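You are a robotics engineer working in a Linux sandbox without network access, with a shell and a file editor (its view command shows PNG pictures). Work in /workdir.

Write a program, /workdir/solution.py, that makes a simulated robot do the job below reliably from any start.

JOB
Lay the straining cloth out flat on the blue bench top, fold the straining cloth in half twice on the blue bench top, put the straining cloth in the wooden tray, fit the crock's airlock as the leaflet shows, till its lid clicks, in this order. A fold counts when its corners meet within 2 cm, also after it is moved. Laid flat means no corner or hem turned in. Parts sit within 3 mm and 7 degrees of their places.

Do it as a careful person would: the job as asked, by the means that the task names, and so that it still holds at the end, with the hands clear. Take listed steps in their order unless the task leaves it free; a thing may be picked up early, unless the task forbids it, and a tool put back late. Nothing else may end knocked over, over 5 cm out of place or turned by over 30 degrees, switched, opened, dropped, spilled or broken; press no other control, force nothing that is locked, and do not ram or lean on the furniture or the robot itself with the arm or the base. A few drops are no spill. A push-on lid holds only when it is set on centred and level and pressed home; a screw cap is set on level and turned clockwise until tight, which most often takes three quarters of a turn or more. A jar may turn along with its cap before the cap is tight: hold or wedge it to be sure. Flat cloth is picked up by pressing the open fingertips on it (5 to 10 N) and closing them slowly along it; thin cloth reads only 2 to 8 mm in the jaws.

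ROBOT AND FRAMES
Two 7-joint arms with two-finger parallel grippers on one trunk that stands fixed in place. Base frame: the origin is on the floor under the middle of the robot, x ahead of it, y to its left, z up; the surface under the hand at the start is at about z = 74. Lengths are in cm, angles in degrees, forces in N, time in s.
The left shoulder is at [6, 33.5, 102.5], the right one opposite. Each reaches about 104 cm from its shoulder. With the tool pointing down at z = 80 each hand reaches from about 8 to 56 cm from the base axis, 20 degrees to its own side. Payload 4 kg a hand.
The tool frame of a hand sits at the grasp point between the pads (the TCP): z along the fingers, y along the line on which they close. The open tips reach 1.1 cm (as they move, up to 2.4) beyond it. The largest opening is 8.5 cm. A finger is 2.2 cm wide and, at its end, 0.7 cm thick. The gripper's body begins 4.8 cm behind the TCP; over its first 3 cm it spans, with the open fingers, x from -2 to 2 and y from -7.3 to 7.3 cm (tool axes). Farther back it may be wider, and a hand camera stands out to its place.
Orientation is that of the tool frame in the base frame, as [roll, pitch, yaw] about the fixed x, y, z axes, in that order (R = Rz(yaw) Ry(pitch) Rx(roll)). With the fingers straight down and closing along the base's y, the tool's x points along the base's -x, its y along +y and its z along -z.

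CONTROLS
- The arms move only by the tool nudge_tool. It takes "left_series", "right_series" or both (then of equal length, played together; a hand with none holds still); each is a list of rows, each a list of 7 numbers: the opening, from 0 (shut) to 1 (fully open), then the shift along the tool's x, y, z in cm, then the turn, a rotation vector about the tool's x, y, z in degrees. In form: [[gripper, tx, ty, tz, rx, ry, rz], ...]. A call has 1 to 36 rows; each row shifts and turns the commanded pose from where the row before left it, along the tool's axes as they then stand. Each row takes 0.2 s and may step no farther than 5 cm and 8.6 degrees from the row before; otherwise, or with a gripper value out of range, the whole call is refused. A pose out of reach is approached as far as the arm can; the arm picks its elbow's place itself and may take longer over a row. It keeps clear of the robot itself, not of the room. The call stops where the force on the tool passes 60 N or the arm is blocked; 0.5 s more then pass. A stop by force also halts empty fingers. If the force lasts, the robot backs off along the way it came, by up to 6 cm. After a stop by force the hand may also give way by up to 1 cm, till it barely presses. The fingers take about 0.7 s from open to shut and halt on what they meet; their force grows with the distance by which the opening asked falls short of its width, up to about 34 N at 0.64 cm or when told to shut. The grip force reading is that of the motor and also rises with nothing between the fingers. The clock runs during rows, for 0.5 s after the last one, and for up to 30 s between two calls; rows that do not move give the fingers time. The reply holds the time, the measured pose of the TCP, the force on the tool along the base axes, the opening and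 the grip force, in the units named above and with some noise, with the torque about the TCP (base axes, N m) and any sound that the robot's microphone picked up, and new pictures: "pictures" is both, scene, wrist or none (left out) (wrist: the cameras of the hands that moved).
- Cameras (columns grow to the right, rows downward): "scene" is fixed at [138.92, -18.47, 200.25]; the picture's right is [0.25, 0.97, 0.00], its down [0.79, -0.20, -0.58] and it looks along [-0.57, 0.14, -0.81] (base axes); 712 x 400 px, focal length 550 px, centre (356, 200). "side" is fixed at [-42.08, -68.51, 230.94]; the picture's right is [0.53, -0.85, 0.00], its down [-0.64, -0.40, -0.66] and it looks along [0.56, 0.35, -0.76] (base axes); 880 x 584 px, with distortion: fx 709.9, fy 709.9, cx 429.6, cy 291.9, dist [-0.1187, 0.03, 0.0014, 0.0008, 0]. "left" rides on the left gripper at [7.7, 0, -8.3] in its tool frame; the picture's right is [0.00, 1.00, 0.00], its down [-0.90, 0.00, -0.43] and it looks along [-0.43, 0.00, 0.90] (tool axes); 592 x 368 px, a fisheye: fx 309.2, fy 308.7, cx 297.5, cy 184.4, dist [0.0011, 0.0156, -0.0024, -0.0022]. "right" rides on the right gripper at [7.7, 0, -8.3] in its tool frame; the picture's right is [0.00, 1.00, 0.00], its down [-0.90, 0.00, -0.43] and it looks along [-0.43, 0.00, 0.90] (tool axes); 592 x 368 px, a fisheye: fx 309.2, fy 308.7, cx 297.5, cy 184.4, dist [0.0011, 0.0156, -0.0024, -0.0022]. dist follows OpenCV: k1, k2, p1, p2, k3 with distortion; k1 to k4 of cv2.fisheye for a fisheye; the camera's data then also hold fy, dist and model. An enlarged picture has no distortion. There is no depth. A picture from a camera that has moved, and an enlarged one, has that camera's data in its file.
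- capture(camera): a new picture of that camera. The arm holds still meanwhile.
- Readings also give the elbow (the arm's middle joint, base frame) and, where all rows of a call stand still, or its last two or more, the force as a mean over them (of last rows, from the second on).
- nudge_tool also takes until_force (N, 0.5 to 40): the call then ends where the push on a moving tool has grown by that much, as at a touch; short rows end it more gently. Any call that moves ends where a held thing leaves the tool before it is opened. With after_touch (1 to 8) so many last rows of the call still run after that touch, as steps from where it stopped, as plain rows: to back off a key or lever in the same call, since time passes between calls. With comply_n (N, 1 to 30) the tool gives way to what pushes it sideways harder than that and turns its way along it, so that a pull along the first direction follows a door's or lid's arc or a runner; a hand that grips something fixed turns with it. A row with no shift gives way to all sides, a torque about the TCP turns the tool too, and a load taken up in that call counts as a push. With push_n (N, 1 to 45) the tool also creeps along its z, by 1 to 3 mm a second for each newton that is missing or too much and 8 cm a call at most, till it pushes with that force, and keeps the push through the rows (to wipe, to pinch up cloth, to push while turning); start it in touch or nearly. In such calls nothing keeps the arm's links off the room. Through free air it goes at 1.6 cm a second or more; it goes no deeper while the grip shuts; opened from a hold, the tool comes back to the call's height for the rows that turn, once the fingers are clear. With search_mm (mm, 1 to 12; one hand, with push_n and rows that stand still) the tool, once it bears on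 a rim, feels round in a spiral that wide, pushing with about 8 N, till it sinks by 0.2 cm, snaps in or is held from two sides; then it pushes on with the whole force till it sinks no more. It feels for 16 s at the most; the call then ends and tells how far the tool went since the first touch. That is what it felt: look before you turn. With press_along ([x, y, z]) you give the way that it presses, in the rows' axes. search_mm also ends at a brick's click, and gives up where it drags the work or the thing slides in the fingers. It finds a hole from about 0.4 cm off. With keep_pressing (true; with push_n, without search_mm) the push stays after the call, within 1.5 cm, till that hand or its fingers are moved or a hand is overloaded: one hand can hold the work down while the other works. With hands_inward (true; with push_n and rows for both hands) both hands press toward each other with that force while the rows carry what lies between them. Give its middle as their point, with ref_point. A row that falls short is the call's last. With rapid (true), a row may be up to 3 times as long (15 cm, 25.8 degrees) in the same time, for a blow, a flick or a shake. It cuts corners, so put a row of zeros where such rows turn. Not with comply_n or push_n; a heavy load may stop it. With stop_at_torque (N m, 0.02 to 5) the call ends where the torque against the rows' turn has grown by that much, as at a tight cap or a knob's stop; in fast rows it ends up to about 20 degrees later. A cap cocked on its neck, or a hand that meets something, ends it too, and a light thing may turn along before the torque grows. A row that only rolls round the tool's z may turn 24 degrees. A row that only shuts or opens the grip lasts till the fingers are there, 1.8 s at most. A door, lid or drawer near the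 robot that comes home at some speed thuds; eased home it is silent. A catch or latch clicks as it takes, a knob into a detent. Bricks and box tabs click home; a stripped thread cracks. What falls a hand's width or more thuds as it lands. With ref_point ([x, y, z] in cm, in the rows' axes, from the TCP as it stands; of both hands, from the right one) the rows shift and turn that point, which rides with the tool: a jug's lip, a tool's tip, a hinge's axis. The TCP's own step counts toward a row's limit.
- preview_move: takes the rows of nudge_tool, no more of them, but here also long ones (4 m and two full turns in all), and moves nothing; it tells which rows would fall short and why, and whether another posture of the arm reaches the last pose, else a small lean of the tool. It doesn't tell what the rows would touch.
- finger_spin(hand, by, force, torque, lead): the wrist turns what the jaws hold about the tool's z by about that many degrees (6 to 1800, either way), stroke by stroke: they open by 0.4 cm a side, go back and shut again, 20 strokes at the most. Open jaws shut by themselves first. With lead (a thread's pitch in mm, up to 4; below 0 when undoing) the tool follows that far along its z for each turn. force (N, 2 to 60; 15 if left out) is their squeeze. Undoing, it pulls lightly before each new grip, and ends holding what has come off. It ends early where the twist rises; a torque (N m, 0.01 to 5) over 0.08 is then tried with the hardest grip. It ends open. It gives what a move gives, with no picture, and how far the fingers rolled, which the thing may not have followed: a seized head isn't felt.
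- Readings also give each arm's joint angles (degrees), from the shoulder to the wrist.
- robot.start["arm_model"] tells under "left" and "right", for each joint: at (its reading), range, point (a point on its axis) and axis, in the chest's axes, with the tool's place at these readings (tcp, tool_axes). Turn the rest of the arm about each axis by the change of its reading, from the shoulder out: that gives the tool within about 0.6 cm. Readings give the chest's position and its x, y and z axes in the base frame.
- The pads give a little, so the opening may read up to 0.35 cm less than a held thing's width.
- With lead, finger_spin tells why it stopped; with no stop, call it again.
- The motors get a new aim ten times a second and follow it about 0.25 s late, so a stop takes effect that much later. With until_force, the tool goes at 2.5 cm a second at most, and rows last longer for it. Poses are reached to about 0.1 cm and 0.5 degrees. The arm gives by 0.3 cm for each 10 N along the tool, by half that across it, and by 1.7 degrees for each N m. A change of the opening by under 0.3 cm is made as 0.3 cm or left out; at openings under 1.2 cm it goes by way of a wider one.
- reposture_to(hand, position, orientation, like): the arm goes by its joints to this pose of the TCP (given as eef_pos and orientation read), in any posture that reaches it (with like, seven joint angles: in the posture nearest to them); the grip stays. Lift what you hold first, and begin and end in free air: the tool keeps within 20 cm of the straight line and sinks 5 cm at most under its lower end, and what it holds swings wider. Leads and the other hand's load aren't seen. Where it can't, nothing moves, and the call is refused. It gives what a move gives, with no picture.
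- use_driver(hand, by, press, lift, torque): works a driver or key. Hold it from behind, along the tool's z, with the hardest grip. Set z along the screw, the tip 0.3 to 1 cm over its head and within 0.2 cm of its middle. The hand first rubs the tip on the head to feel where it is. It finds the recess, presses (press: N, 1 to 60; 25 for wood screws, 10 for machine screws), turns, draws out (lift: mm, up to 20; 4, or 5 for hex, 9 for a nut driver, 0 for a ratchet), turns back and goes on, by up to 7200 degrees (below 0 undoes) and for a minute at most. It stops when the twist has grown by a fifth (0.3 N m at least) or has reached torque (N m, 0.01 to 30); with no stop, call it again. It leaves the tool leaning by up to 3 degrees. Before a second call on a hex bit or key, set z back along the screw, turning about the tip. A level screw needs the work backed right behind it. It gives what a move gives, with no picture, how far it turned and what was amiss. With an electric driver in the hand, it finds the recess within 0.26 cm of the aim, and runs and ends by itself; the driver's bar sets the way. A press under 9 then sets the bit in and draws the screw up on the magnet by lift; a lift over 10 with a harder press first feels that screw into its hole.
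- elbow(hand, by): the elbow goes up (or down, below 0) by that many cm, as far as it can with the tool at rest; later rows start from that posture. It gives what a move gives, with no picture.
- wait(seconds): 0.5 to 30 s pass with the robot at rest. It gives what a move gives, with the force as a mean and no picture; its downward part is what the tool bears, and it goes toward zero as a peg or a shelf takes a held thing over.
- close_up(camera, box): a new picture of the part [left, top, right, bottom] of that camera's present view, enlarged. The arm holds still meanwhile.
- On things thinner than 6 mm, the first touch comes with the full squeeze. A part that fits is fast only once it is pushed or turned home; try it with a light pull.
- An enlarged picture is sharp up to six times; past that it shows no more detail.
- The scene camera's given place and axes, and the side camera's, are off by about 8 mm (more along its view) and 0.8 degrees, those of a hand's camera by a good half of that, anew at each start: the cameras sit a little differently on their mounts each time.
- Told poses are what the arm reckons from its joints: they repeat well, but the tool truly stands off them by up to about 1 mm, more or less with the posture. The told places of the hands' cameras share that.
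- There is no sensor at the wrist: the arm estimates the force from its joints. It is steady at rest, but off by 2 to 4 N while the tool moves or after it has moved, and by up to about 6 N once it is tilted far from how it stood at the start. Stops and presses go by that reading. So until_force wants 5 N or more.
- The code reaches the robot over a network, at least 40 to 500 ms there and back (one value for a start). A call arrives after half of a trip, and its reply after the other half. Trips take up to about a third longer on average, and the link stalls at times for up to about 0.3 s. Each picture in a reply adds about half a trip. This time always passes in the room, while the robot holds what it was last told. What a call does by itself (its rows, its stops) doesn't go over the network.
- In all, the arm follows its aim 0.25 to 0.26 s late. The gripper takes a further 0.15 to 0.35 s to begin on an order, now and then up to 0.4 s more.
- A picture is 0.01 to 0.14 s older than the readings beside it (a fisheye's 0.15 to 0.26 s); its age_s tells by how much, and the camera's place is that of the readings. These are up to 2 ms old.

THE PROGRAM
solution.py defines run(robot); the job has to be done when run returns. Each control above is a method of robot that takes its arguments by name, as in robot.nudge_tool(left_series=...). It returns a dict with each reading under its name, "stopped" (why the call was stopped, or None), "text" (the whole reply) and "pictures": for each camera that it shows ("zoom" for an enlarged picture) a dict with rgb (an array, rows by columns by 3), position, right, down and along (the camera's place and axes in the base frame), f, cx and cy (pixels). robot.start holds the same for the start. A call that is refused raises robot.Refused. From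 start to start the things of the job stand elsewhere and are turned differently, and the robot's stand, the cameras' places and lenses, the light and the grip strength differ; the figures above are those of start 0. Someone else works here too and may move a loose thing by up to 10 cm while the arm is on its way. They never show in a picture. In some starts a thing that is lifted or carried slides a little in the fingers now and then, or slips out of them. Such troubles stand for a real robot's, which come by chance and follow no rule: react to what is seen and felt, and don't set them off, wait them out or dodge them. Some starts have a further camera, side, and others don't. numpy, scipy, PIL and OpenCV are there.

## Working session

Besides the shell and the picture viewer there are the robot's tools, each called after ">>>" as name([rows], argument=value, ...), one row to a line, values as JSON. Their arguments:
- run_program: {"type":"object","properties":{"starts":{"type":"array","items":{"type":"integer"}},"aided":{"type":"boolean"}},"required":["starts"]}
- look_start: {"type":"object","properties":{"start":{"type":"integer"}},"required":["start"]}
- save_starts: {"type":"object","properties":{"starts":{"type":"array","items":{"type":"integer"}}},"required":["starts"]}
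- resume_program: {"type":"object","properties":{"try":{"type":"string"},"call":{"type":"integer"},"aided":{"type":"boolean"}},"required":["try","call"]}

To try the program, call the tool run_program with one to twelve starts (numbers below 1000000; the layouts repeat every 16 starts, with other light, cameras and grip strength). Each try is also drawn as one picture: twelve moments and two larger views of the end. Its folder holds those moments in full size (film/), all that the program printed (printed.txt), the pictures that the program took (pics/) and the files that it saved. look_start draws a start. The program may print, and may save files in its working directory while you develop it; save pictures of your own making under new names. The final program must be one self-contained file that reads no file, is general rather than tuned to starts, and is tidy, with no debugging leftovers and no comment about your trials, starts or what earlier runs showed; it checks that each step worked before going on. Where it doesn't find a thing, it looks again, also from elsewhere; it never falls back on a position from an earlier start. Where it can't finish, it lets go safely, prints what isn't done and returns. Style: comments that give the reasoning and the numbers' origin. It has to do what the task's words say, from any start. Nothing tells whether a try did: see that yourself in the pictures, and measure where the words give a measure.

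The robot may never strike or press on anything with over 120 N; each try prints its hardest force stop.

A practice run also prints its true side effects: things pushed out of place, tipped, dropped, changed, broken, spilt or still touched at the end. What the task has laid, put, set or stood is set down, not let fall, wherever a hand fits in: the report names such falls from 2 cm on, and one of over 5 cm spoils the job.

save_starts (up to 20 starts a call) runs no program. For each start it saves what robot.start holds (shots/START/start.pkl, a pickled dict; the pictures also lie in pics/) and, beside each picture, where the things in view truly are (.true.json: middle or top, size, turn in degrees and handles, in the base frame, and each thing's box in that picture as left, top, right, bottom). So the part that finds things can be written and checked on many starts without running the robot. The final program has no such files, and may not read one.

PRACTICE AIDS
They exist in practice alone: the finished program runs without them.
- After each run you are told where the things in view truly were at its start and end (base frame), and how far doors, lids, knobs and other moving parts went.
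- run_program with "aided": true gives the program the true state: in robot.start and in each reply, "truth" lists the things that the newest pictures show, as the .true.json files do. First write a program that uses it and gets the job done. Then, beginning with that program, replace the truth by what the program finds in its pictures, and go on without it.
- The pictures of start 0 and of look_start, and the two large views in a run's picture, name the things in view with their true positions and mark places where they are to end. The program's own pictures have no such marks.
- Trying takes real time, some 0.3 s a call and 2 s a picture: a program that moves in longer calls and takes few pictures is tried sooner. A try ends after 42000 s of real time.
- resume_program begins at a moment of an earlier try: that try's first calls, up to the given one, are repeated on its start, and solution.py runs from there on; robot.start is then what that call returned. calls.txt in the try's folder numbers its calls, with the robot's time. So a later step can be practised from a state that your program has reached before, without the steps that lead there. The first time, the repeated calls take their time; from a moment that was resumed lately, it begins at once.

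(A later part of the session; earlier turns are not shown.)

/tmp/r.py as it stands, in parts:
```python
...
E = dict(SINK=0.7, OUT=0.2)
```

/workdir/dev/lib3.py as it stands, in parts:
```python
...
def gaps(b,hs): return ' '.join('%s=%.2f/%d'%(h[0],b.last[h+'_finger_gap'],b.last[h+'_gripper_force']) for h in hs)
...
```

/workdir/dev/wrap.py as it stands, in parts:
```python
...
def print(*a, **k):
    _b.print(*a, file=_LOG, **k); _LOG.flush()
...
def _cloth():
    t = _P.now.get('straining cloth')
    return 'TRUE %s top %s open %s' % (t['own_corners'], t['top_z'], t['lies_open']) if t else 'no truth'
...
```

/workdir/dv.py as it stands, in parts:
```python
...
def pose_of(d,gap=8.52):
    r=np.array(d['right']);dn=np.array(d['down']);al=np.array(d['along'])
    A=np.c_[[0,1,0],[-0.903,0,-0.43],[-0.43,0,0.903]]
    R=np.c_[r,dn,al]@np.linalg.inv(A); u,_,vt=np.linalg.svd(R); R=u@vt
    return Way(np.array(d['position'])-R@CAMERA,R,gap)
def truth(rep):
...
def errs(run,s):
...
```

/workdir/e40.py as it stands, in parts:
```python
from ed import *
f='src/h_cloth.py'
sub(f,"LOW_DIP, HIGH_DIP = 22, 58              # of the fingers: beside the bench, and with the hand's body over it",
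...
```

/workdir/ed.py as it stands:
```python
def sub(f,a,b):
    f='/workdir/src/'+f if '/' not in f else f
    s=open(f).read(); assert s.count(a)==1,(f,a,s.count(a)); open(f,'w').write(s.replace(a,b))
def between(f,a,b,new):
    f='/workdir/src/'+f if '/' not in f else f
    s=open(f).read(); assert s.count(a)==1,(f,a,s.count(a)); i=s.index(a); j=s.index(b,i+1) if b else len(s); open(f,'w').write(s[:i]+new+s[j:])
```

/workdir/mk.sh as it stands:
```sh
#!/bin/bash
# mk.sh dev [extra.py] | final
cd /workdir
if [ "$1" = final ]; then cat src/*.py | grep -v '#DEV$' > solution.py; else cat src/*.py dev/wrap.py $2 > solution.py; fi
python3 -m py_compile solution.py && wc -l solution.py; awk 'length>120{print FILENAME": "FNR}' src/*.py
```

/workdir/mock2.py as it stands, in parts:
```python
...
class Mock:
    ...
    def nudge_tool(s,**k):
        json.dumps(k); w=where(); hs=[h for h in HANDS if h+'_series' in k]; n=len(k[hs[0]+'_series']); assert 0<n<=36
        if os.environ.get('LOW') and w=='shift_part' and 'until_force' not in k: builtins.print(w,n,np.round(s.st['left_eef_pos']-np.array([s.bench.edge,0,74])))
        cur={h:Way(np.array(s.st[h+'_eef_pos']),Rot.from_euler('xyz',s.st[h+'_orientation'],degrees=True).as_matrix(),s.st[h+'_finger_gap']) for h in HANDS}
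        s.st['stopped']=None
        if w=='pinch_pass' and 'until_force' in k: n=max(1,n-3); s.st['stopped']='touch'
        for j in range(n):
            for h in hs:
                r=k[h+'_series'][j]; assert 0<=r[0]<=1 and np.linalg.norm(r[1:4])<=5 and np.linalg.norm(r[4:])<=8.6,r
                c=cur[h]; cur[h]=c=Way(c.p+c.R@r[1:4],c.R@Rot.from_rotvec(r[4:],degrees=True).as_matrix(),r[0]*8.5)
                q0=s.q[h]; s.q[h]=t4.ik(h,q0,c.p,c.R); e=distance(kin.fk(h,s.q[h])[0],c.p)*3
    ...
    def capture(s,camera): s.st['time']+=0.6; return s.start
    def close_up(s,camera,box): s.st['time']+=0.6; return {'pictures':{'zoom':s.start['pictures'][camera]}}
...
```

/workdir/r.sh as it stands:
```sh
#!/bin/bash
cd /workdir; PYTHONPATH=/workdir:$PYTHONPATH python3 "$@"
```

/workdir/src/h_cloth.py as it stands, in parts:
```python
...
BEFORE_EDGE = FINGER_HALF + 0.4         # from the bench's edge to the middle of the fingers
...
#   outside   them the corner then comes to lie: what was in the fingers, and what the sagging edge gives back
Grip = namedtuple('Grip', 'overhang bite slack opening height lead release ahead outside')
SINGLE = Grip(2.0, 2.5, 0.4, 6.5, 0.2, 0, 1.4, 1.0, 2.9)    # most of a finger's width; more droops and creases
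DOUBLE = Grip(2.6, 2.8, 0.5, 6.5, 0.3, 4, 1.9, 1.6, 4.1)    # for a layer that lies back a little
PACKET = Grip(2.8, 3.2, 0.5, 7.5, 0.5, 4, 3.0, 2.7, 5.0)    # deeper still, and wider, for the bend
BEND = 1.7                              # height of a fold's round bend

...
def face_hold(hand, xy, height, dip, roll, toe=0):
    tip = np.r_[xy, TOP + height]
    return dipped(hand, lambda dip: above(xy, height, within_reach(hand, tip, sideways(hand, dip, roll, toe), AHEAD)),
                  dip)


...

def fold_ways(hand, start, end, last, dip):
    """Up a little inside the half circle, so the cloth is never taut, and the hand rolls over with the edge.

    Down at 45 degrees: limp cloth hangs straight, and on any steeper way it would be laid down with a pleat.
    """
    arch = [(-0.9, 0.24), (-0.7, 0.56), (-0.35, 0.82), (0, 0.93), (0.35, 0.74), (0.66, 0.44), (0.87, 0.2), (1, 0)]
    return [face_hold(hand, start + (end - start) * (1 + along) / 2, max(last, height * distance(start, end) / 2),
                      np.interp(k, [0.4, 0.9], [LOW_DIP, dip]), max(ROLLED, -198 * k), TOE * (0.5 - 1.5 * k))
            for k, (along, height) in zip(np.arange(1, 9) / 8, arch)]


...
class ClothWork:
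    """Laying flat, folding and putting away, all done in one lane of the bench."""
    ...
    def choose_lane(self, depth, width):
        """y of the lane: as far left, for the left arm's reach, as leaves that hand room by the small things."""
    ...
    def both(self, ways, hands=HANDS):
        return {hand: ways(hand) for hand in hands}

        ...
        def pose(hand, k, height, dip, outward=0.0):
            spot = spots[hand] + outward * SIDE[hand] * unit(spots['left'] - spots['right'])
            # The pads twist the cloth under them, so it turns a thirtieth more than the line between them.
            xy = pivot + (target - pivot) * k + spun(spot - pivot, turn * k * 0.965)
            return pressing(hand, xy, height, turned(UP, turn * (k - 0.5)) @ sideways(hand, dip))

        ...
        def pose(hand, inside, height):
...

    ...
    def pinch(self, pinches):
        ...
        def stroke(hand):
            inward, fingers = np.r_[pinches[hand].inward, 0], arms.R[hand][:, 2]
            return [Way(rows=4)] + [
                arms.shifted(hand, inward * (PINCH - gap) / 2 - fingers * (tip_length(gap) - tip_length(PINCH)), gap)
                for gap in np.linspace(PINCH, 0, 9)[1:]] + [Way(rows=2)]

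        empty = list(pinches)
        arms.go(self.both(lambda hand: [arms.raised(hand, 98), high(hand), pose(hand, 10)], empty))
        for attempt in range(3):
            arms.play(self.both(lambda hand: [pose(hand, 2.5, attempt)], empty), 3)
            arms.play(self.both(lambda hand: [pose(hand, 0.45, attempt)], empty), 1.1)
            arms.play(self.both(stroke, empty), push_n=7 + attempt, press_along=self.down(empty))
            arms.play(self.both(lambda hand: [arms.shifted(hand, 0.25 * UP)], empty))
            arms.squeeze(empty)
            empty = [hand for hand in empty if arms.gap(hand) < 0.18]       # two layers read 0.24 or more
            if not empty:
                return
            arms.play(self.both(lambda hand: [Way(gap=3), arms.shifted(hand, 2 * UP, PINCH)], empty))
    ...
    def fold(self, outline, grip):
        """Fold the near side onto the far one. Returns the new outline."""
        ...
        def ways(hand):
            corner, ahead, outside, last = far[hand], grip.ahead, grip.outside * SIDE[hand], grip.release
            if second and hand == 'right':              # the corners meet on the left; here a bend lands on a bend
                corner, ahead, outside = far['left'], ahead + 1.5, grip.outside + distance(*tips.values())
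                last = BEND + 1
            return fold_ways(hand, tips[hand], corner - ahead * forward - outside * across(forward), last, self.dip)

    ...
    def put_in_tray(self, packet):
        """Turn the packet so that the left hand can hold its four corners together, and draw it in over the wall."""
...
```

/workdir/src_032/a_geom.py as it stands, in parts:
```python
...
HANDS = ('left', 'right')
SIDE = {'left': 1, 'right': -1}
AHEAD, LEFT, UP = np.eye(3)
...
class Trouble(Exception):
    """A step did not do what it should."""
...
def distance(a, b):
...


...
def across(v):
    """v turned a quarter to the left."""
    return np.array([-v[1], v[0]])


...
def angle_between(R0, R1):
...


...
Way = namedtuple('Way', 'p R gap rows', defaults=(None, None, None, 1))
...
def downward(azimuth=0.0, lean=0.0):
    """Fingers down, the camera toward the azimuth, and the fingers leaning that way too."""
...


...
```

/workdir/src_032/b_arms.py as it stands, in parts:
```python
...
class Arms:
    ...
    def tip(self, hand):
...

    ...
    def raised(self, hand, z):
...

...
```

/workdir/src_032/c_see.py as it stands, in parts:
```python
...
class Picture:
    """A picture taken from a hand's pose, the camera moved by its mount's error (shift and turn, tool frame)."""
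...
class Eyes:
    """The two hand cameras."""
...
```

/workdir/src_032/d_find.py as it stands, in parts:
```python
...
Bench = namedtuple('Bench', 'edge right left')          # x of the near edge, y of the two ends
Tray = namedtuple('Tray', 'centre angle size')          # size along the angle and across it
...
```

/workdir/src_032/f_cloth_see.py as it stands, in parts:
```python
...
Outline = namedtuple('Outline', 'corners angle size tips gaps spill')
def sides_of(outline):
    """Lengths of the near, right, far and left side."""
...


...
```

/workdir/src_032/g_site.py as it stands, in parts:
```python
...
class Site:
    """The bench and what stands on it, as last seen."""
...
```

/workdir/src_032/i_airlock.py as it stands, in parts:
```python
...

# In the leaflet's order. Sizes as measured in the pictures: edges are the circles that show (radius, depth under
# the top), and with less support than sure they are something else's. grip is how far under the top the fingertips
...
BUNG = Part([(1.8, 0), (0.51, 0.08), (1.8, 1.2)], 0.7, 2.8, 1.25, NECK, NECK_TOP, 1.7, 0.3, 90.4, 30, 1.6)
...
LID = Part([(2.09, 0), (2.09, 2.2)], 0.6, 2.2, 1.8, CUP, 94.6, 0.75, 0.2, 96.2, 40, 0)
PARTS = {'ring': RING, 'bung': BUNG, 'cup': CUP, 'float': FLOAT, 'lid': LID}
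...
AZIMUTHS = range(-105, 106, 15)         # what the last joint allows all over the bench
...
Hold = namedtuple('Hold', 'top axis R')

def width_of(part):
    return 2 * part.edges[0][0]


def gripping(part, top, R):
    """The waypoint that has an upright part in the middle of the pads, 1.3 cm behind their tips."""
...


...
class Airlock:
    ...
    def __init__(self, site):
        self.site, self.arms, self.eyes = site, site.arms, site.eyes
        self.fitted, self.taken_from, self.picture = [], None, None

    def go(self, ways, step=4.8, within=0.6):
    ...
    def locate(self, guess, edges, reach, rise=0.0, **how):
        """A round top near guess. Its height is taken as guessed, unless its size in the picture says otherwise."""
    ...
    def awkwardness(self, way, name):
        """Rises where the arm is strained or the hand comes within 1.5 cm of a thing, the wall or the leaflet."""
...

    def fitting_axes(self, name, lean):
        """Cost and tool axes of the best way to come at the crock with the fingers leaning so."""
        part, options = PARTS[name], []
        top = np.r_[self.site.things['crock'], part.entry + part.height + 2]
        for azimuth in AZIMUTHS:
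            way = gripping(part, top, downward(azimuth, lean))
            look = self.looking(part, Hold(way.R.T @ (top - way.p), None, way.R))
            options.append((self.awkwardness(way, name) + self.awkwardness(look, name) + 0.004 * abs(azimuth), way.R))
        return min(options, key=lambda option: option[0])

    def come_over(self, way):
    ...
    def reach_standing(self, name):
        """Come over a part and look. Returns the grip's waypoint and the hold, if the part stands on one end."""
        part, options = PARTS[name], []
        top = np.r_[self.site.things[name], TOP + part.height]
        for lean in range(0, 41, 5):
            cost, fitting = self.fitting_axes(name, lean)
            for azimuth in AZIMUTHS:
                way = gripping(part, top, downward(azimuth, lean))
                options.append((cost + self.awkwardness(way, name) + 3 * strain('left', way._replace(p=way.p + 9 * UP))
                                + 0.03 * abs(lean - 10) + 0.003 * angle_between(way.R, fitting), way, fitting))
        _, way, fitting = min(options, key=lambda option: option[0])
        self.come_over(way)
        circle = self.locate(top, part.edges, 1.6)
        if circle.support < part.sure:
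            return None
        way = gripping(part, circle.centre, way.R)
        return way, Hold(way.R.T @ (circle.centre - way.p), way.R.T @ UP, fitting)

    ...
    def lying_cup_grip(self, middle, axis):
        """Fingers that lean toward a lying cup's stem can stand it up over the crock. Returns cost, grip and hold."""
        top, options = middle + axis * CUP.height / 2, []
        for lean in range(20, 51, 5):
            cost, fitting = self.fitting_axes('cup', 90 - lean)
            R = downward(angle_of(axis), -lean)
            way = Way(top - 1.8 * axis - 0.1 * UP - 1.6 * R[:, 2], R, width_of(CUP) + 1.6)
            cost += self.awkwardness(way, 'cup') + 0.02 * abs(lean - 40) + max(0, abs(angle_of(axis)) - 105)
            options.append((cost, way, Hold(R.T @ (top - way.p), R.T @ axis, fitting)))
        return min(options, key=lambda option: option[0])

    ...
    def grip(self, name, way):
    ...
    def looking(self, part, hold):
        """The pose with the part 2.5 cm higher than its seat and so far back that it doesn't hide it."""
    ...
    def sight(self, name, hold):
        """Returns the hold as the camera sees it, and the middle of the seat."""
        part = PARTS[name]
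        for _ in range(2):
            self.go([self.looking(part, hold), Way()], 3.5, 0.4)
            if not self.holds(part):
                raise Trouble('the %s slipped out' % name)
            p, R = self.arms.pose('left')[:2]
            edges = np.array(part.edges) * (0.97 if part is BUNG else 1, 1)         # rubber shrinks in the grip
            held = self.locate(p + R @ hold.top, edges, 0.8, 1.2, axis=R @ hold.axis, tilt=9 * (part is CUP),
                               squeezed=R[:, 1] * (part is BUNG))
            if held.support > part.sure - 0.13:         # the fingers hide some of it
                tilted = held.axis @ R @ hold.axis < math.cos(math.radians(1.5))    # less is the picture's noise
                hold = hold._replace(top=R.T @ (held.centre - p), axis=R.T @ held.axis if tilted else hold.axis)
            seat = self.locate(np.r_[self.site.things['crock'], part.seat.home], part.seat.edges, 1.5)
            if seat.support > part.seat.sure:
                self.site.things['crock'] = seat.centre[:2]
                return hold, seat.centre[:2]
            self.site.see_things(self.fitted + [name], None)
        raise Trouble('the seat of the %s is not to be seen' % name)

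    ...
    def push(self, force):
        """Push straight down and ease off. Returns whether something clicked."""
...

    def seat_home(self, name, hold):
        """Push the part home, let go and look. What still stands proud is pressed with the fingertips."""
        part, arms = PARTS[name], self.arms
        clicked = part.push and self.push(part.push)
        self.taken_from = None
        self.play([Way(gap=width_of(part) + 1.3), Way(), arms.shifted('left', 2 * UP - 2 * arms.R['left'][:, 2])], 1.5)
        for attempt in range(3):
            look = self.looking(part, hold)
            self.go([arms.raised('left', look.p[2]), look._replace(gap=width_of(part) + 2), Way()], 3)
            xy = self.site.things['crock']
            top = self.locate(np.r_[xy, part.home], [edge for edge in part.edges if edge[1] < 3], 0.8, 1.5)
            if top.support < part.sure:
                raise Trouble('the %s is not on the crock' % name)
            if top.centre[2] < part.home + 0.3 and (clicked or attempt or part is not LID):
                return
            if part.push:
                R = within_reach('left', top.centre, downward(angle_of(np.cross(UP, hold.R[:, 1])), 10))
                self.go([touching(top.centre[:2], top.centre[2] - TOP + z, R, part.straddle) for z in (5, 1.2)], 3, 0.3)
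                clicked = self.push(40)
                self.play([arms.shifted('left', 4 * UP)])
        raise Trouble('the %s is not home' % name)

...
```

```bash
cd /workdir && cat > mkres.py <<'EOF'
# builds dev/resdata.py: what the harness needs to go on from a moment before the second fold
from dv import *
import re
CASES=[('032',212,154),('032',214,162),('032',218,110),('032',221,176),('032',217,159),('032',208,179),('032',215,149)]
out={}
for run,s,n in CASES:
    L=open('runs/%s_start%d/log.txt'%(run,s)).read().split('\n')
    i=next(k for k,l in enumerate(L) if l.startswith('  #%d '%n))
    t=float(re.search(r' t(\S+) ',L[i]).group(1))
    lane=next(l for l in L if l.startswith('lane'))
    bench=[float(x) for x in re.findall(r'float64\((.*?)\)',lane)[:3]]
    things={k:[float(x) for x in v.split(',')] for k,v in re.findall(r"'(\w+)': array\(\[(.*?)\]\)",lane)}
    seen=[l for l in L[:i] if l.startswith('SEEN')][-1]
    g=re.search(r'angle (\S+) size \[(.*?)\] gaps \[(.*?)\].*corners (.*\]\])',seen)
    out[t]=dict(s=s,bench=bench,things=things,angle=float(g.group(1)),size=[float(x) for x in g.group(2).split()],corners=eval(g.group(4)),err={h:np.round(v,4).tolist() for h,v in errs(run,s).items()})
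open('dev/resdata.py','w').write('CASES = %r\n'%out); print({t:d['s'] for t,d in out.items()})
EOF
./r.sh mkres.py
cat > dev/r4.py <<'EOF'
def _eyes(s, arms):
    s.arms = arms; s.error = {h: np.array(v) for h, v in CASE['err'].items()}; s.plain = {hand: [] for hand in HANDS}
    for h in HANDS: s.plain[h].append(Picture(arms.robot.capture(camera=h)['pictures'][h], arms.pose(h), s.error[h]))
_eyes0, _run0 = Eyes.__init__, _run
def _look(tag):
    if not E.get('film'): return
    for cam in E['film']:
        if cam not in _P.start['pictures'] and cam == 'side': continue
        d = _SCENE.setdefault(cam, None) or _P.capture(camera=cam)['pictures'][cam]; _SCENE[cam] = d
        c = np.r_[CASE['bench'][0] + 18, np.mean([_P.last[h + '_eef_pos'][1] for h in HANDS]), 80]
        q = (c - d['position']) @ np.c_[d['right'], d['down'], d['along']]; u = np.array([d['cx'], d['cy']]) + d['f'] * q[:2] / q[2]; w = d['f'] * 24 / q[2]
        size = np.array(d['rgb'].shape[1::-1]); lo = np.clip(u - w, 0, size - 40)
        _P.close_up(camera=cam, box=np.r_[lo, np.clip(u + w, lo + 40, size)].astype(int).tolist())
    print('LOOK', tag, _cloth())
_SCENE = {}
def _run(robot):
    global CASE, DOUBLE
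    t = robot.start['time']
    if t < 5: return _run0(robot)
    CASE = CASES[min(CASES, key=lambda k: abs(k - t))]; print('CASE', CASE['s'], t, E)
    Eyes.__init__ = _eyes
    if 'DOUBLE' in E: DOUBLE = DOUBLE._replace(**E['DOUBLE'])
    site = Site(robot); site.bench = b = Bench(*CASE['bench']); arms = site.arms
    site.tray = Tray(np.array([b.edge + 55, b.right + 12.8]), 0.0, np.array([26.7, 25.7]))
    site.things = {k: np.array(v) for k, v in CASE['things'].items()}
    C = np.array(CASE['corners']); site.cloth_y = C[:, 1].mean()
    work = ClothWork(site); work.choose_lane(*CASE['size'])
    tips = {}
    for k, h in enumerate(HANDS):
        arms.opening[h] = 0.0; tips[h] = np.array([work.edge - BEFORE_EDGE, arms.tip(h)[1]]); C[k, 1] = tips[h][1] + DOUBLE.bite * SIDE[h]
    outline = Outline(C, CASE['angle'], np.array(CASE['size']), C, np.zeros(4), 0.0)
    ridge = max(0, sides_of(outline)[2] - sides_of(outline)[0])
    work.take_corners = lambda *a: (outline, work.both(lambda hand: tips[hand] + (0, (ridge / 2 - DOUBLE.slack) * SIDE[hand])))
    go = arms.go
    def filmed(plan, *a, **k):
        go(plan, *a, **k)
        if len(plan) == 2 and arms.opening['left'] == 0 and arms.p['left'][0] > work.edge + 8: _look('%.1f' % (arms.p['left'][0] - work.edge))
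    arms.go = filmed
    try:
        packet = work.fold(outline, DOUBLE)
    finally:
        arms.go = go; _look('end')
    if E.get('full'):
        del work.take_corners; work.put_in_tray(packet); print('INTRAY', _cloth())
EOF
cat > r4.sh <<'EOF'
#!/bin/bash
cd /workdir; (cat dev/resdata.py; echo "E = dict($1)"; cat dev/r4.py; echo "$2") > /tmp/r.py; ./mk.sh dev /tmp/r.py; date
EOF
chmod +x r4.sh
python3 - <<'EOF'
from ed import *
f='src/h_cloth.py'
sub(f,"""Grip = namedtuple('Grip', 'overhang bite slack opening height lead release ahead outside')
SINGLE = Grip(2.0, 2.5, 0.4, 6.5, 0.2, 0, 1.4, 1.0, 2.9)    # most of a finger's width; more droops and creases
DOUBLE = Grip(2.6, 2.8, 0.5, 6.5, 0.3, 4, 1.9, 1.6, 4.1)    # for a layer that lies back a little
PACKET = Grip(2.8, 3.2, 0.5, 7.5, 0.5, 4, 3.0, 2.7, 5.0)    # deeper still, and wider, for the bend
""","""#   lower     by how much a fold's arch is lowered: the round bend of two layers takes up cloth, and rolls on easily
Grip = namedtuple('Grip', 'overhang bite slack opening height lead release ahead outside lower')
SINGLE = Grip(2.0, 2.5, 0.4, 6.5, 0.2, 0, 1.4, 1.0, 2.9, 0)     # most of a finger's width; more droops and creases
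DOUBLE = Grip(2.6, 2.8, 0.5, 6.5, 0.3, 4, 1.9, 1.6, 4.1, 2.5)   # for a layer that lies back a little
PACKET = Grip(2.8, 3.2, 0.5, 7.5, 0.5, 4, 3.0, 2.7, 5.0, 0)     # deeper still, and wider, for the bend
""")
sub(f,"def fold_ways(hand, start, end, last, dip):","def fold_ways(hand, start, end, last, dip, lower=0.0):")
sub(f,"""    return [face_hold(hand, start + (end - start) * (1 + along) / 2, max(last, height * distance(start, end) / 2),
                      np.interp""","""    return [face_hold(hand, start + (end - start) * (1 + along) / 2,
                      max(last, height * distance(start, end) / 2 - lower * min(1, 1 + along)),
                      np.interp""")
sub(f,"""            return fold_ways(hand, tips[hand], corner - ahead * forward - outside * across(forward), last, self.dip)""",
"""            end = corner - ahead * forward - outside * across(forward)
            return fold_ways(hand, tips[hand], end, last, self.dip, grip.lower)""")

f='src/i_airlock.py'
sub(f,"""        self.fitted, self.taken_from, self.picture = [], None, None
""","""        self.fitted, self.taken_from, self.picture, self.last_top = [], None, None, None
""")
sub(f,"""    def fitting_axes(self, name, lean):
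        \"\"\"Cost and tool axes of the best way to come at the crock with the fingers leaning so.\"\"\"
        part, options = PARTS[name], []
        top = np.r_[self.site.things['crock'], part.entry + part.height + 2]
        for azimuth in AZIMUTHS:
            way = gripping(part, top, downward(azimuth, lean))
            look = self.looking(part, Hold(way.R.T @ (top - way.p), None, way.R))
            options.append((self.awkwardness(way, name) + self.awkwardness(look, name) + 0.004 * abs(azimuth), way.R))
        return min(options, key=lambda option: option[0])
""","""    def fitting_hold(self, name, lean):
        \"\"\"Cost and hold of the best way to come at the crock with the fingers leaning so.\"\"\"
        part, options = PARTS[name], []
        top = np.r_[self.site.things['crock'], part.entry + part.height + 2]
        for azimuth in AZIMUTHS:
            way = gripping(part, top, downward(azimuth, lean))
            hold = Hold(way.R.T @ (top - way.p), way.R.T @ UP, way.R)
            cost = self.awkwardness(way, name) + self.awkwardness(self.looking(part, hold), name)
            options.append((cost + 0.004 * abs(azimuth), hold))
        return min(options, key=lambda option: option[0])
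""")
sub(f,"cost, fitting = self.fitting_axes(name, lean)","cost, fitting = self.fitting_hold(name, lean)")
sub(f,"0.003 * angle_between(way.R, fitting), way, fitting))","0.003 * angle_between(way.R, fitting.R), way, fitting.R))")
sub(f,"cost, fitting = self.fitting_axes('cup', 90 - lean)","cost, fitting = self.fitting_hold('cup', 90 - lean)")
sub(f,"Hold(R.T @ (top - way.p), R.T @ axis, fitting)))","Hold(R.T @ (top - way.p), R.T @ axis, fitting.R)))")
sub(f,"""def width_of(part):""","""def slanting(hold):
    \"\"\"Whether the fingers lean by over 45 degrees. The camera then sees the seat so flat that it errs by 2 mm.\"\"\"
    return hold.R[2, 2] > -0.7


def width_of(part):""")
sub(f,"""                self.site.things['crock'] = seat.centre[:2]
                return hold, seat.centre[:2]
""","""                unmoved = slanting(hold) and distance(seat.centre[:2], self.last_top) < 0.6
                self.site.things['crock'] = self.last_top if unmoved else seat.centre[:2]
                return hold, self.site.things['crock']
""")
between(f,"        for attempt in range(3):\n            look = self.looking(part, hold)","            if part.push:\n                R = within","""        if slanting(hold):
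            hold = self.fitting_hold(name, 10)[1]
        # The bung slides up between the pads, and if it stands 2 mm proud the lid won't go on.
        unsure = part is BUNG or part is LID and not clicked
        for attempt in range(3):
            look = self.looking(part, hold)
            self.go([arms.raised('left', look.p[2] + 1), look._replace(gap=width_of(part) + 2), Way()], 3)
            xy = self.site.things['crock']
            top = self.locate(np.r_[xy, part.home], [edge for edge in part.edges if edge[1] < 3], 0.8, 1.5)
            if top.support < part.sure:
                raise Trouble('the %s is not on the crock' % name)
            self.last_top = top.centre[:2]
            if top.centre[2] < part.home + 0.3 and (attempt or not unsure):
                return
""")
sub(f,"                clicked = self.push(40)\n","                self.push(40)\n")
EOF
grep -n "fitting_axes" src/*.py; cat ed.py; sed -n '/def seat_home/,/def put_back/p' src/i_airlock.py; ./r4.sh "film=['scene']"
```

```text
{370.2: 212, 369.3: 214, 258.2: 218, 418.9: 221, 362.3: 217, 398.8: 208, 340.5: 215}
def sub(f,a,b):
    f='/workdir/src/'+f if '/' not in f else f
    s=open(f).read(); assert s.count(a)==1,(f,a,s.count(a)); open(f,'w').write(s.replace(a,b))
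def between(f,a,b,new):
    f='/workdir/src/'+f if '/' not in f else f
    s=open(f).read(); assert s.count(a)==1,(f,a,s.count(a)); i=s.index(a); j=s.index(b,i+1) if b else len(s); open(f,'w').write(s[:i]+new+s[j:])
    def seat_home(self, name, hold):
        """Push the part home, let go and look. What still stands proud is pressed with the fingertips."""
        part, arms = PARTS[name], self.arms
        clicked = part.push and self.push(part.push)
        self.taken_from = None
        self.play([Way(gap=width_of(part) + 1.3), Way(), arms.shifted('left', 2 * UP - 2 * arms.R['left'][:, 2])], 1.5)
        if slanting(hold):
            hold = self.fitting_hold(name, 10)[1]
        # The bung slides up between the pads, and if it stands 2 mm proud the lid won't go on.
        unsure = part is BUNG or part is LID and not clicked
        for attempt in range(3):
            look = self.looking(part, hold)
            self.go([arms.raised('left', look.p[2] + 1), look._replace(gap=width_of(part) + 2), Way()], 3)
            xy = self.site.things['crock']
            top = self.locate(np.r_[xy, part.home], [edge for edge in part.edges if edge[1] < 3], 0.8, 1.5)
            if top.support < part.sure:
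                raise Trouble('the %s is not on the crock' % name)
            self.last_top = top.centre[:2]
            if top.centre[2] < part.home + 0.3 and (attempt or not unsure):
                return
            if part.push:
                R = within_reach('left', top.centre, downward(angle_of(np.cross(UP, hold.R[:, 1])), 10))
                self.go([touching(top.centre[:2], top.centre[2] - TOP + z, R, part.straddle) for z in (5, 1.2)], 3, 0.3)
                self.push(40)
                self.play([arms.shifted('left', 4 * UP)])
        raise Trouble('the %s is not home' % name)

    def put_back(self, part):
2291 solution.py
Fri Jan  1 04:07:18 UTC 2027
```

>>> resume_program(try="032_start218", call=110, aided=true)

```text
start 218: the program ran to its end; ended at 297 s after 24 calls; force stops 0; side effects: none; picture: runs/033_start218/film.png
truly, at the start (base frame, cm): straining cloth middle [57.2, 2.2, 76.0], its own corners [[51.5, 8.8, 74.1], [46.3, 0.5, 74.7], [57.9, -9.2, 74.1], [69.0, 9.3, 74.1]], 25% lying open; blue bench top top [72.0, 0.1, 74.0], turned -90.0 degrees; wooden tray top [69.7, -39.5, 74.4], turned -66.0 degrees; cider crock middle [72.6, 26.8, 81.6], turned -67.0 degrees; green neck ring middle [42.8, 49.8, 74.5], turned -159.0 degrees; rubber bung middle [57.8, 42.0, 75.4], turned -81.0 degrees; airlock cup middle [43.1, 27.0, 77.5], turned -169.0 degrees; yellow float middle [69.7, 47.9, 76.0], turned 98.0 degrees; red airlock lid middle [59.3, 29.2, 75.1], turned -7.0 degrees; drilled block middle [45.5, 41.1, 75.5], turned -90.0 degrees
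truly, at the end (base frame, cm): straining cloth middle [60.1, -9.4, 74.5], its own corners [[68.4, 0.0, 74.8], [66.5, 0.3, 74.1], [67.0, 0.3, 74.3], [68.0, 0.3, 74.7]], 26% lying open; blue bench top top [72.0, 0.1, 74.0], turned -90.0 degrees; wooden tray top [91.8, -50.5, 74.4], turned -90.0 degrees; cider crock middle [72.6, 26.8, 81.6], turned -67.0 degrees; green neck ring middle [42.8, 49.8, 74.5], turned -159.0 degrees; rubber bung middle [57.8, 42.0, 75.4], turned -81.0 degrees; airlock cup middle [43.1, 27.0, 77.5], turned -169.0 degrees; yellow float middle [69.7, 47.9, 76.0], turned 98.0 degrees; red airlock lid middle [59.3, 29.2, 75.1], turned -7.0 degrees; drilled block middle [45.5, 41.1, 75.5], turned -90.0 degrees
```

```bash
cd /workdir && grep -v -E '^  #' runs/033_start218/log.txt | cut -c1-250; grep -E 'fold<' runs/033_start218/log.txt | cut -c1-200; ls runs/033_start218 runs/033_start218/pics; cat t49.py
```

```text
CASE 218 258.2 {'film': ['scene']}
     NOW TRUE [[32.6, -0.4, 76.2], [66.5, 0.2, 74.1], [67.0, 0.2, 74.3], [32.8, -0.1, 76.4]] top 76.8 open 0.52
     NOW TRUE [[34.3, -0.6, 79.9], [66.5, 0.2, 74.1], [67.0, 0.2, 74.3], [34.6, -0.2, 80.0]] top 80.4 open 0.5
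     NOW TRUE [[37.6, -0.9, 85.0], [66.5, 0.2, 74.1], [66.9, 0.2, 74.3], [38.0, -0.4, 85.0]] top 85.2 open 0.45
     NOW TRUE [[43.6, -1.1, 88.5], [66.5, 0.2, 74.1], [66.9, 0.2, 74.3], [43.8, -0.5, 88.3]] top 88.5 open 0.37
     NOW TRUE [[43.5, -1.1, 88.5], [66.5, 0.2, 74.1], [66.9, 0.2, 74.3], [43.8, -0.6, 88.2]] top 88.5 open 0.37
     NOW TRUE [[49.5, -1.5, 89.6], [66.5, 0.2, 74.1], [66.9, 0.2, 74.3], [49.6, -0.9, 89.3]] top 89.6 open 0.31
LOOK 12.3 TRUE [[49.6, -1.6, 89.6], [66.5, 0.2, 74.1], [66.9, 0.2, 74.3], [49.6, -0.9, 89.3]] top 89.6 open 0.31
     NOW TRUE [[60.9, -2.3, 81.7], [66.5, 0.2, 74.1], [66.9, 0.2, 74.3], [60.4, -1.7, 81.5]] top 82.0 open 0.27
LOOK 23.0 TRUE [[60.9, -2.3, 81.7], [66.5, 0.2, 74.1], [66.9, 0.2, 74.3], [60.3, -1.7, 81.6]] top 82.1 open 0.27
FAR left [67.6  0.1] was [69.9  0.4] TRUE [[60.9, -2.3, 81.7], [66.5, 0.2, 74.1], [66.9, 0.2, 74.3], [60.3, -1.7, 81.6]] top 82.1 open 0.27
     NOW TRUE [[66.8, -3.1, 78.9], [66.5, 0.2, 74.1], [66.9, 0.2, 74.3], [66.1, -2.4, 79.0]] top 80.5 open 0.25
     NOW TRUE [[66.8, -3.1, 78.9], [66.5, 0.2, 74.1], [66.9, 0.2, 74.3], [66.1, -2.5, 79.0]] top 80.5 open 0.25
     NOW TRUE [[67.0, -2.9, 78.8], [66.5, 0.2, 74.1], [66.9, 0.2, 74.3], [66.3, -2.2, 78.8]] top 80.5 open 0.25
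LOOK 28.8 TRUE [[67.0, -2.9, 78.7], [66.5, 0.2, 74.1], [66.9, 0.2, 74.3], [66.3, -2.2, 78.8]] top 80.5 open 0.25
     NOW TRUE [[67.2, -2.0, 78.6], [66.5, 0.3, 74.1], [67.0, 0.3, 74.3], [66.5, -1.4, 78.7]] top 78.7 open 0.25
     NOW TRUE [[68.4, 0.0, 74.8], [66.5, 0.3, 74.1], [67.0, 0.3, 74.3], [68.0, 0.3, 74.7]] top 76.3 open 0.26
     NOW TRUE [[68.4, 0.0, 74.8], [66.5, 0.3, 74.1], [67.0, 0.3, 74.3], [68.0, 0.3, 74.7]] top 76.3 open 0.26
     NOW TRUE [[68.4, 0.0, 74.8], [66.5, 0.3, 74.1], [67.0, 0.3, 74.3], [68.0, 0.3, 74.7]] top 76.3 open 0.26
     NOW TRUE [[68.4, 0.0, 74.8], [66.5, 0.3, 74.1], [67.0, 0.3, 74.3], [68.0, 0.3, 74.7]] top 76.3 open 0.26
SEEN open 0.25 angle 1.5 size [17.2 19.5] gaps [0.1 0.3 0.2 0.2] sides [ 0.2  0.1  0.3 -0.4] spill 0.5 corners [[51.4, 0.2], [51.8, -19.5], [69.1, -18.8], [68.2, 0.9]] 
     TRUE [[68.4, 0.0, 74.8], [66.5, 0.3, 74.1], [67.0, 0.3, 74.3], [68.0, 0.3, 74.7]] top 76.3 open 0.26
MISSES [0.17 1.2  0.13] [1.02]
LOOK end TRUE [[68.4, 0.0, 74.8], [66.5, 0.3, 74.1], [67.0, 0.3, 74.3], [68.0, 0.3, 74.7]] top 76.3 open 0.26
END 296.2
runs/033_start218:
c023.jpg
calls.txt
film
film.png
log.txt
pics
printed.txt
rec001.pkl
rec002.pkl
rec009.pkl
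rec010.pkl
rec012.pkl
rec013.pkl
rec017.pkl
rec023.pkl
rec024.pkl
solution.py

runs/033_start218/pics:
142_left.json
142_left.png
143_right.json
143_right.png
151_scene.json
151_scene.png
152_zoom.json
152_zoom.png
154_zoom.json
154_zoom.png
155_left.json
155_left.png
159_zoom.json
159_zoom.png
166_zoom.json
166_zoom.png
167_zoom.json
167_zoom.png
# t49.py RUN cols W start:n:cx:cy:half ... plan crops or raw crops
from dv import *
run,cols,W=sys.argv[1],int(sys.argv[2]),int(sys.argv[3]); ims=[];labs=[]
for a in sys.argv[4:]:
    s,n,*o=a.split(':'); s,n=int(s),int(n); r=rec(run,s,n); k,d=next(iter(r['pictures'].items())); im=np.ascontiguousarray(d['rgb'][...,::-1])
    if o:
        cx,cy,h=map(float,o); H,Wd=im.shape[:2]; m=max(H,Wd); x0,y0=int(max(0,cx*Wd-h*m)),int(max(0,cy*H-h*m)); im=im[y0:y0+int(2*h*m),x0:x0+int(2*h*m)]
    f=W/max(im.shape[:2]); ims.append(cv2.resize(im,None,fx=f,fy=f,interpolation=cv2.INTER_AREA if f<1 else cv2.INTER_CUBIC)); labs.append('%d:%d %s'%(s,n,r['where'][:28]))
mont(ims,cols,'v/a.png',1.0,labs)
```

```bash
cd /workdir && ./r.sh t49.py 033 3 480 218:10 218:12 218:13 218:17 218:23 218:24
```

```text
(no output)
```

View /workdir/v/a.png

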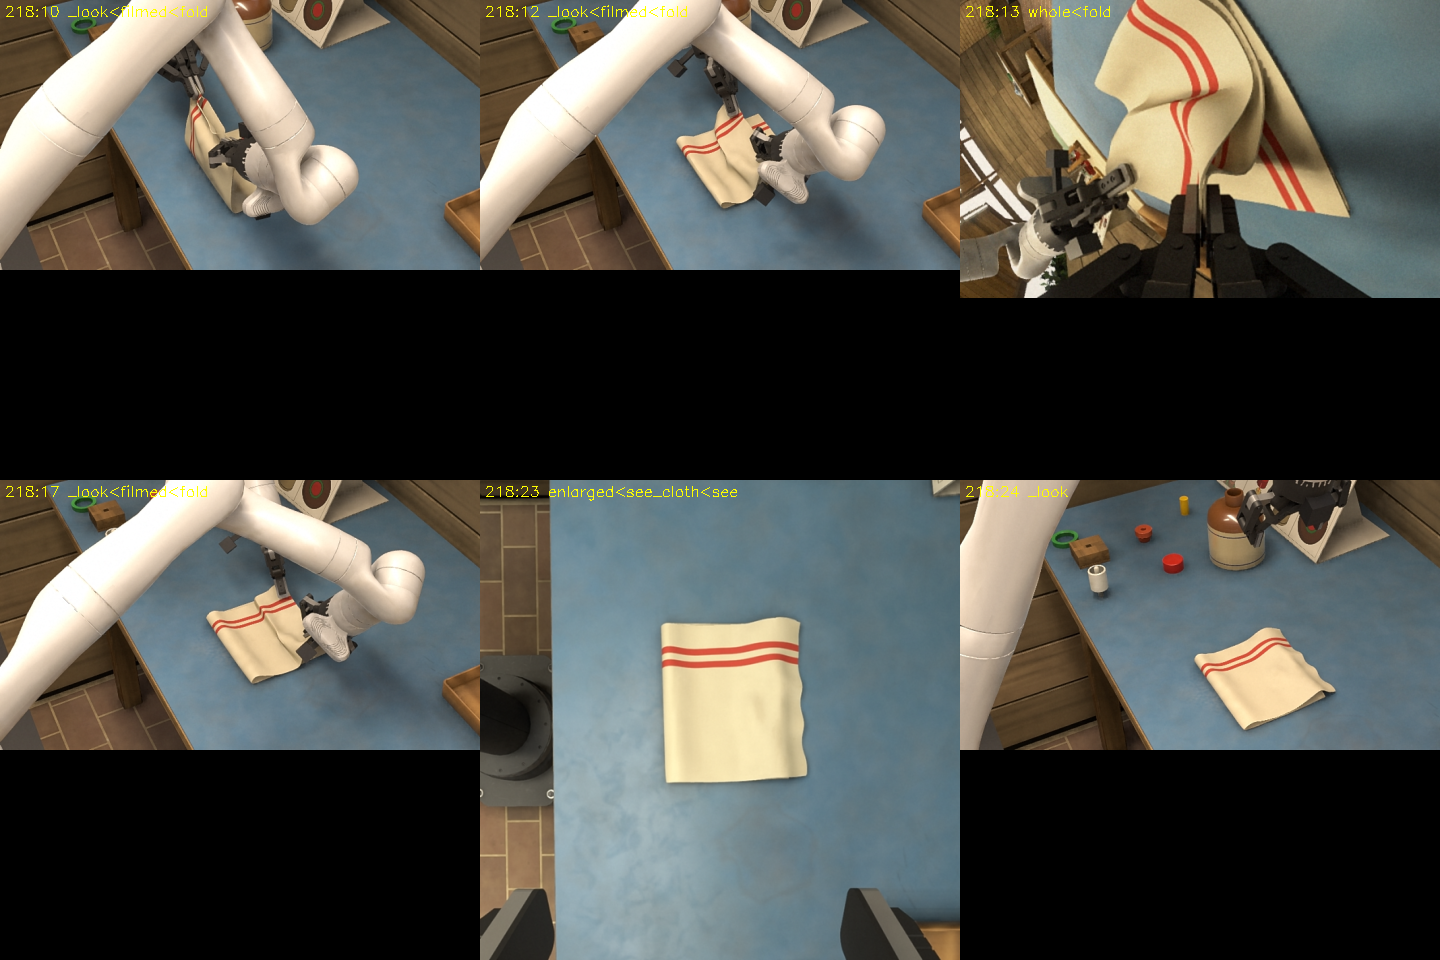

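```bash
cd /workdir && cat > t54.py <<'EOF'
import re,glob,numpy as np,sys,itertools
np.set_printoptions(precision=1,suppress=True,linewidth=200,sign='+')
for f in sorted(sum([glob.glob('runs/%s_*/log.txt'%r) for r in sys.argv[1:]],[])):
    L=open(f).read().split('\n')
    for i,l in enumerate(L):
        if l.startswith('MISSES') and len(l.split(']')[0].split('[')[1].split()) in (2,3):
            k=max(k for k in range(i) if L[k].startswith('FAR'))
            if 'TRUE' not in L[k]: continue
            far,was=[np.array(x.split(),float) for x in re.findall(r'\[([-\d\. ]+)\]',L[k])[:2]]
            T=np.array(eval(re.search(r'TRUE (\[\[.*?\]\])',L[k]).group(1))); o=np.argsort(T[:,2]); low,top=o[:2],o[2:]
            j=max(j for j in range(i) if L[j].startswith('SEEN')); g=re.search(r'size \[(.*?)\] gaps.*corners (.*\]\])',L[j]); z=np.array(g.group(1).split(),float); C=np.array(eval(g.group(2)))
            T1=np.array(eval(re.search(r'TRUE (\[\[.*?\]\])',L[j+1]).group(1)))
            S=[j for j in range(k) if L[j].startswith('SEEN')]
            T0=np.array(eval(re.search(r'TRUE (\[\[.*?\]\])',L[S[-1]+1]).group(1))) if S else T
            print('%-13s D%.0f'%(f[5:17],2*z[0]),'far-true',far-T[low,:2].max(0),'was-true0',was-T0[low,:2].max(0),'pull %.1f'%(T0[low,0].mean()-T[low,0].mean()),'lowdx %.1f'%np.ptp(T[low,0]),'drag %.1f'%(T1[low,0].mean()-T[low,0].mean()),
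              'lower %+.1f'%(T1[low,0].mean()-C[0,0]+0.5-z[0]),'top-low',T1[top,:2].mean(0)-T1[low,:2].mean(0),'spread %.1f'%max(np.linalg.norm(a-b) for a,b in itertools.combinations(T1,2)))
EOF
python3 t54.py 022 029 030 031 033
```

```text
022_start1/l  D34 far-true [+0.1 +0.2] was-true0 [+0.1 +0.2] pull 2.8 lowdx 0.1 drag 0.0 lower +0.2 top-low [-0.1 -0.4] spread 1.4
022_start12/  D34 far-true [-0.1 -0.1] was-true0 [+0.2 +0. ] pull 2.1 lowdx 0.9 drag 0.1 lower -0.4 top-low [-0.2 -0.4] spread 1.2
022_start14/  D34 far-true [+1.  -0.1] was-true0 [+0.2 -0.5] pull 2.3 lowdx 0.4 drag 0.6 lower -0.4 top-low [+0.1 -0.8] spread 1.6
022_start2/l  D34 far-true [+0.2 +0.1] was-true0 [+0.4 +0.3] pull 2.3 lowdx 0.2 drag 0.0 lower -0.1 top-low [-0.3 -0.5] spread 0.8
022_start4/l  D34 far-true [+0.4 -0. ] was-true0 [-0.1 -0.3] pull 2.4 lowdx 0.7 drag 0.0 lower +0.4 top-low [-0.1 +0.7] spread 1.6
022_start5/l  D39 far-true [+0.6 -0.1] was-true0 [+0.2 -0.5] pull 2.3 lowdx 0.4 drag 0.1 lower +0.1 top-low [+0.4 +0.1] spread 0.9
022_start51/  D34 far-true [+0.1 +0.3] was-true0 [+0.1 -0.2] pull 2.3 lowdx 0.3 drag 0.0 lower +0.3 top-low [-0.8 +0.2] spread 1.3
022_start6/l  D34 far-true [+0.6 -0. ] was-true0 [+0.1 -0. ] pull 2.8 lowdx 0.3 drag 0.0 lower -0.4 top-low [+0.6 -0.4] spread 1.2
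022_start7/l  D34 far-true [+0.7 -0.1] was-true0 [+0.2 +0.2] pull 2.2 lowdx 0.2 drag 0.1 lower +0.2 top-low [+0.6 -0.2] spread 1.0
022_start8/l  D34 far-true [+1.  -0.4] was-true0 [+0.2 -0.2] pull 2.4 lowdx 0.2 drag 0.1 lower -0.6 top-low [+0.6 -1.1] spread 1.5
022_start9/l  D34 far-true [+0.  +0.2] was-true0 [+0.3 +0.4] pull 2.2 lowdx 0.0 drag 0.0 lower +0.1 top-low [-0.6 -0.3] spread 0.9
029_start53/  D34 far-true [+0.3 -0.2] was-true0 [+0.4 +0.3] pull 2.8 lowdx 0.3 drag 0.0 lower -0.4 top-low [+0.2 -3.2] spread 3.4
029_start57/  D34 far-true [-0.  +0.3] was-true0 [+0.1 -0.1] pull 2.2 lowdx 0.2 drag 0.0 lower +0.2 top-low [+0.2 +0.5] spread 1.0
029_start58/  D39 far-true [-0.1 +0.2] was-true0 [-0.2 -0.6] pull 2.5 lowdx 0.3 drag 0.0 lower -0.7 top-low [+0.5 +0.9] spread 1.3
029_start59/  D39 far-true [+0.8 +0.1] was-true0 [+0.3 +0.1] pull 2.2 lowdx 0.1 drag 0.0 lower +0.0 top-low [+0.7 +0.2] spread 0.9
029_start60/  D39 far-true [+0.7 -0.3] was-true0 [+0.1 -0.1] pull 2.2 lowdx 0.3 drag 0.4 lower -0.5 top-low [+0.9 -2.5] spread 3.2
029_start62/  D39 far-true [-0.1 +0.3] was-true0 [-0.  +0.1] pull 2.0 lowdx 0.3 drag 0.0 lower +0.1 top-low [-0.3 -2.3] spread 2.6
029_start66/  D34 far-true [+0.6 -0.1] was-true0 [-0.  -0.1] pull 2.2 lowdx 0.2 drag 0.0 lower -0.0 top-low [+0.3 +0.4] spread 0.6
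029_start67/  D34 far-true [+0.7 -0.2] was-true0 [+0.1 +0.1] pull 2.1 lowdx 0.2 drag 0.1 lower +0.0 top-low [+0.4 +0.4] spread 0.8
029_start71/  D39 far-true [+0.4 -0.1] was-true0 [+0.5 -0.2] pull 2.3 lowdx 0.1 drag 0.2 lower +0.3 top-low [+0.1 +0.7] spread 1.3Traceback (most recent call last):
  File "/workdir/t54.py", line 6, in <module>
    if l.startswith('MISSES') and len(l.split(']')[0].split('[')[1].split()) in (2,3):
                                      ~~~~~~~~~~~~~~~~~~~~~~~~~~^^^
IndexError: list index out of range
```

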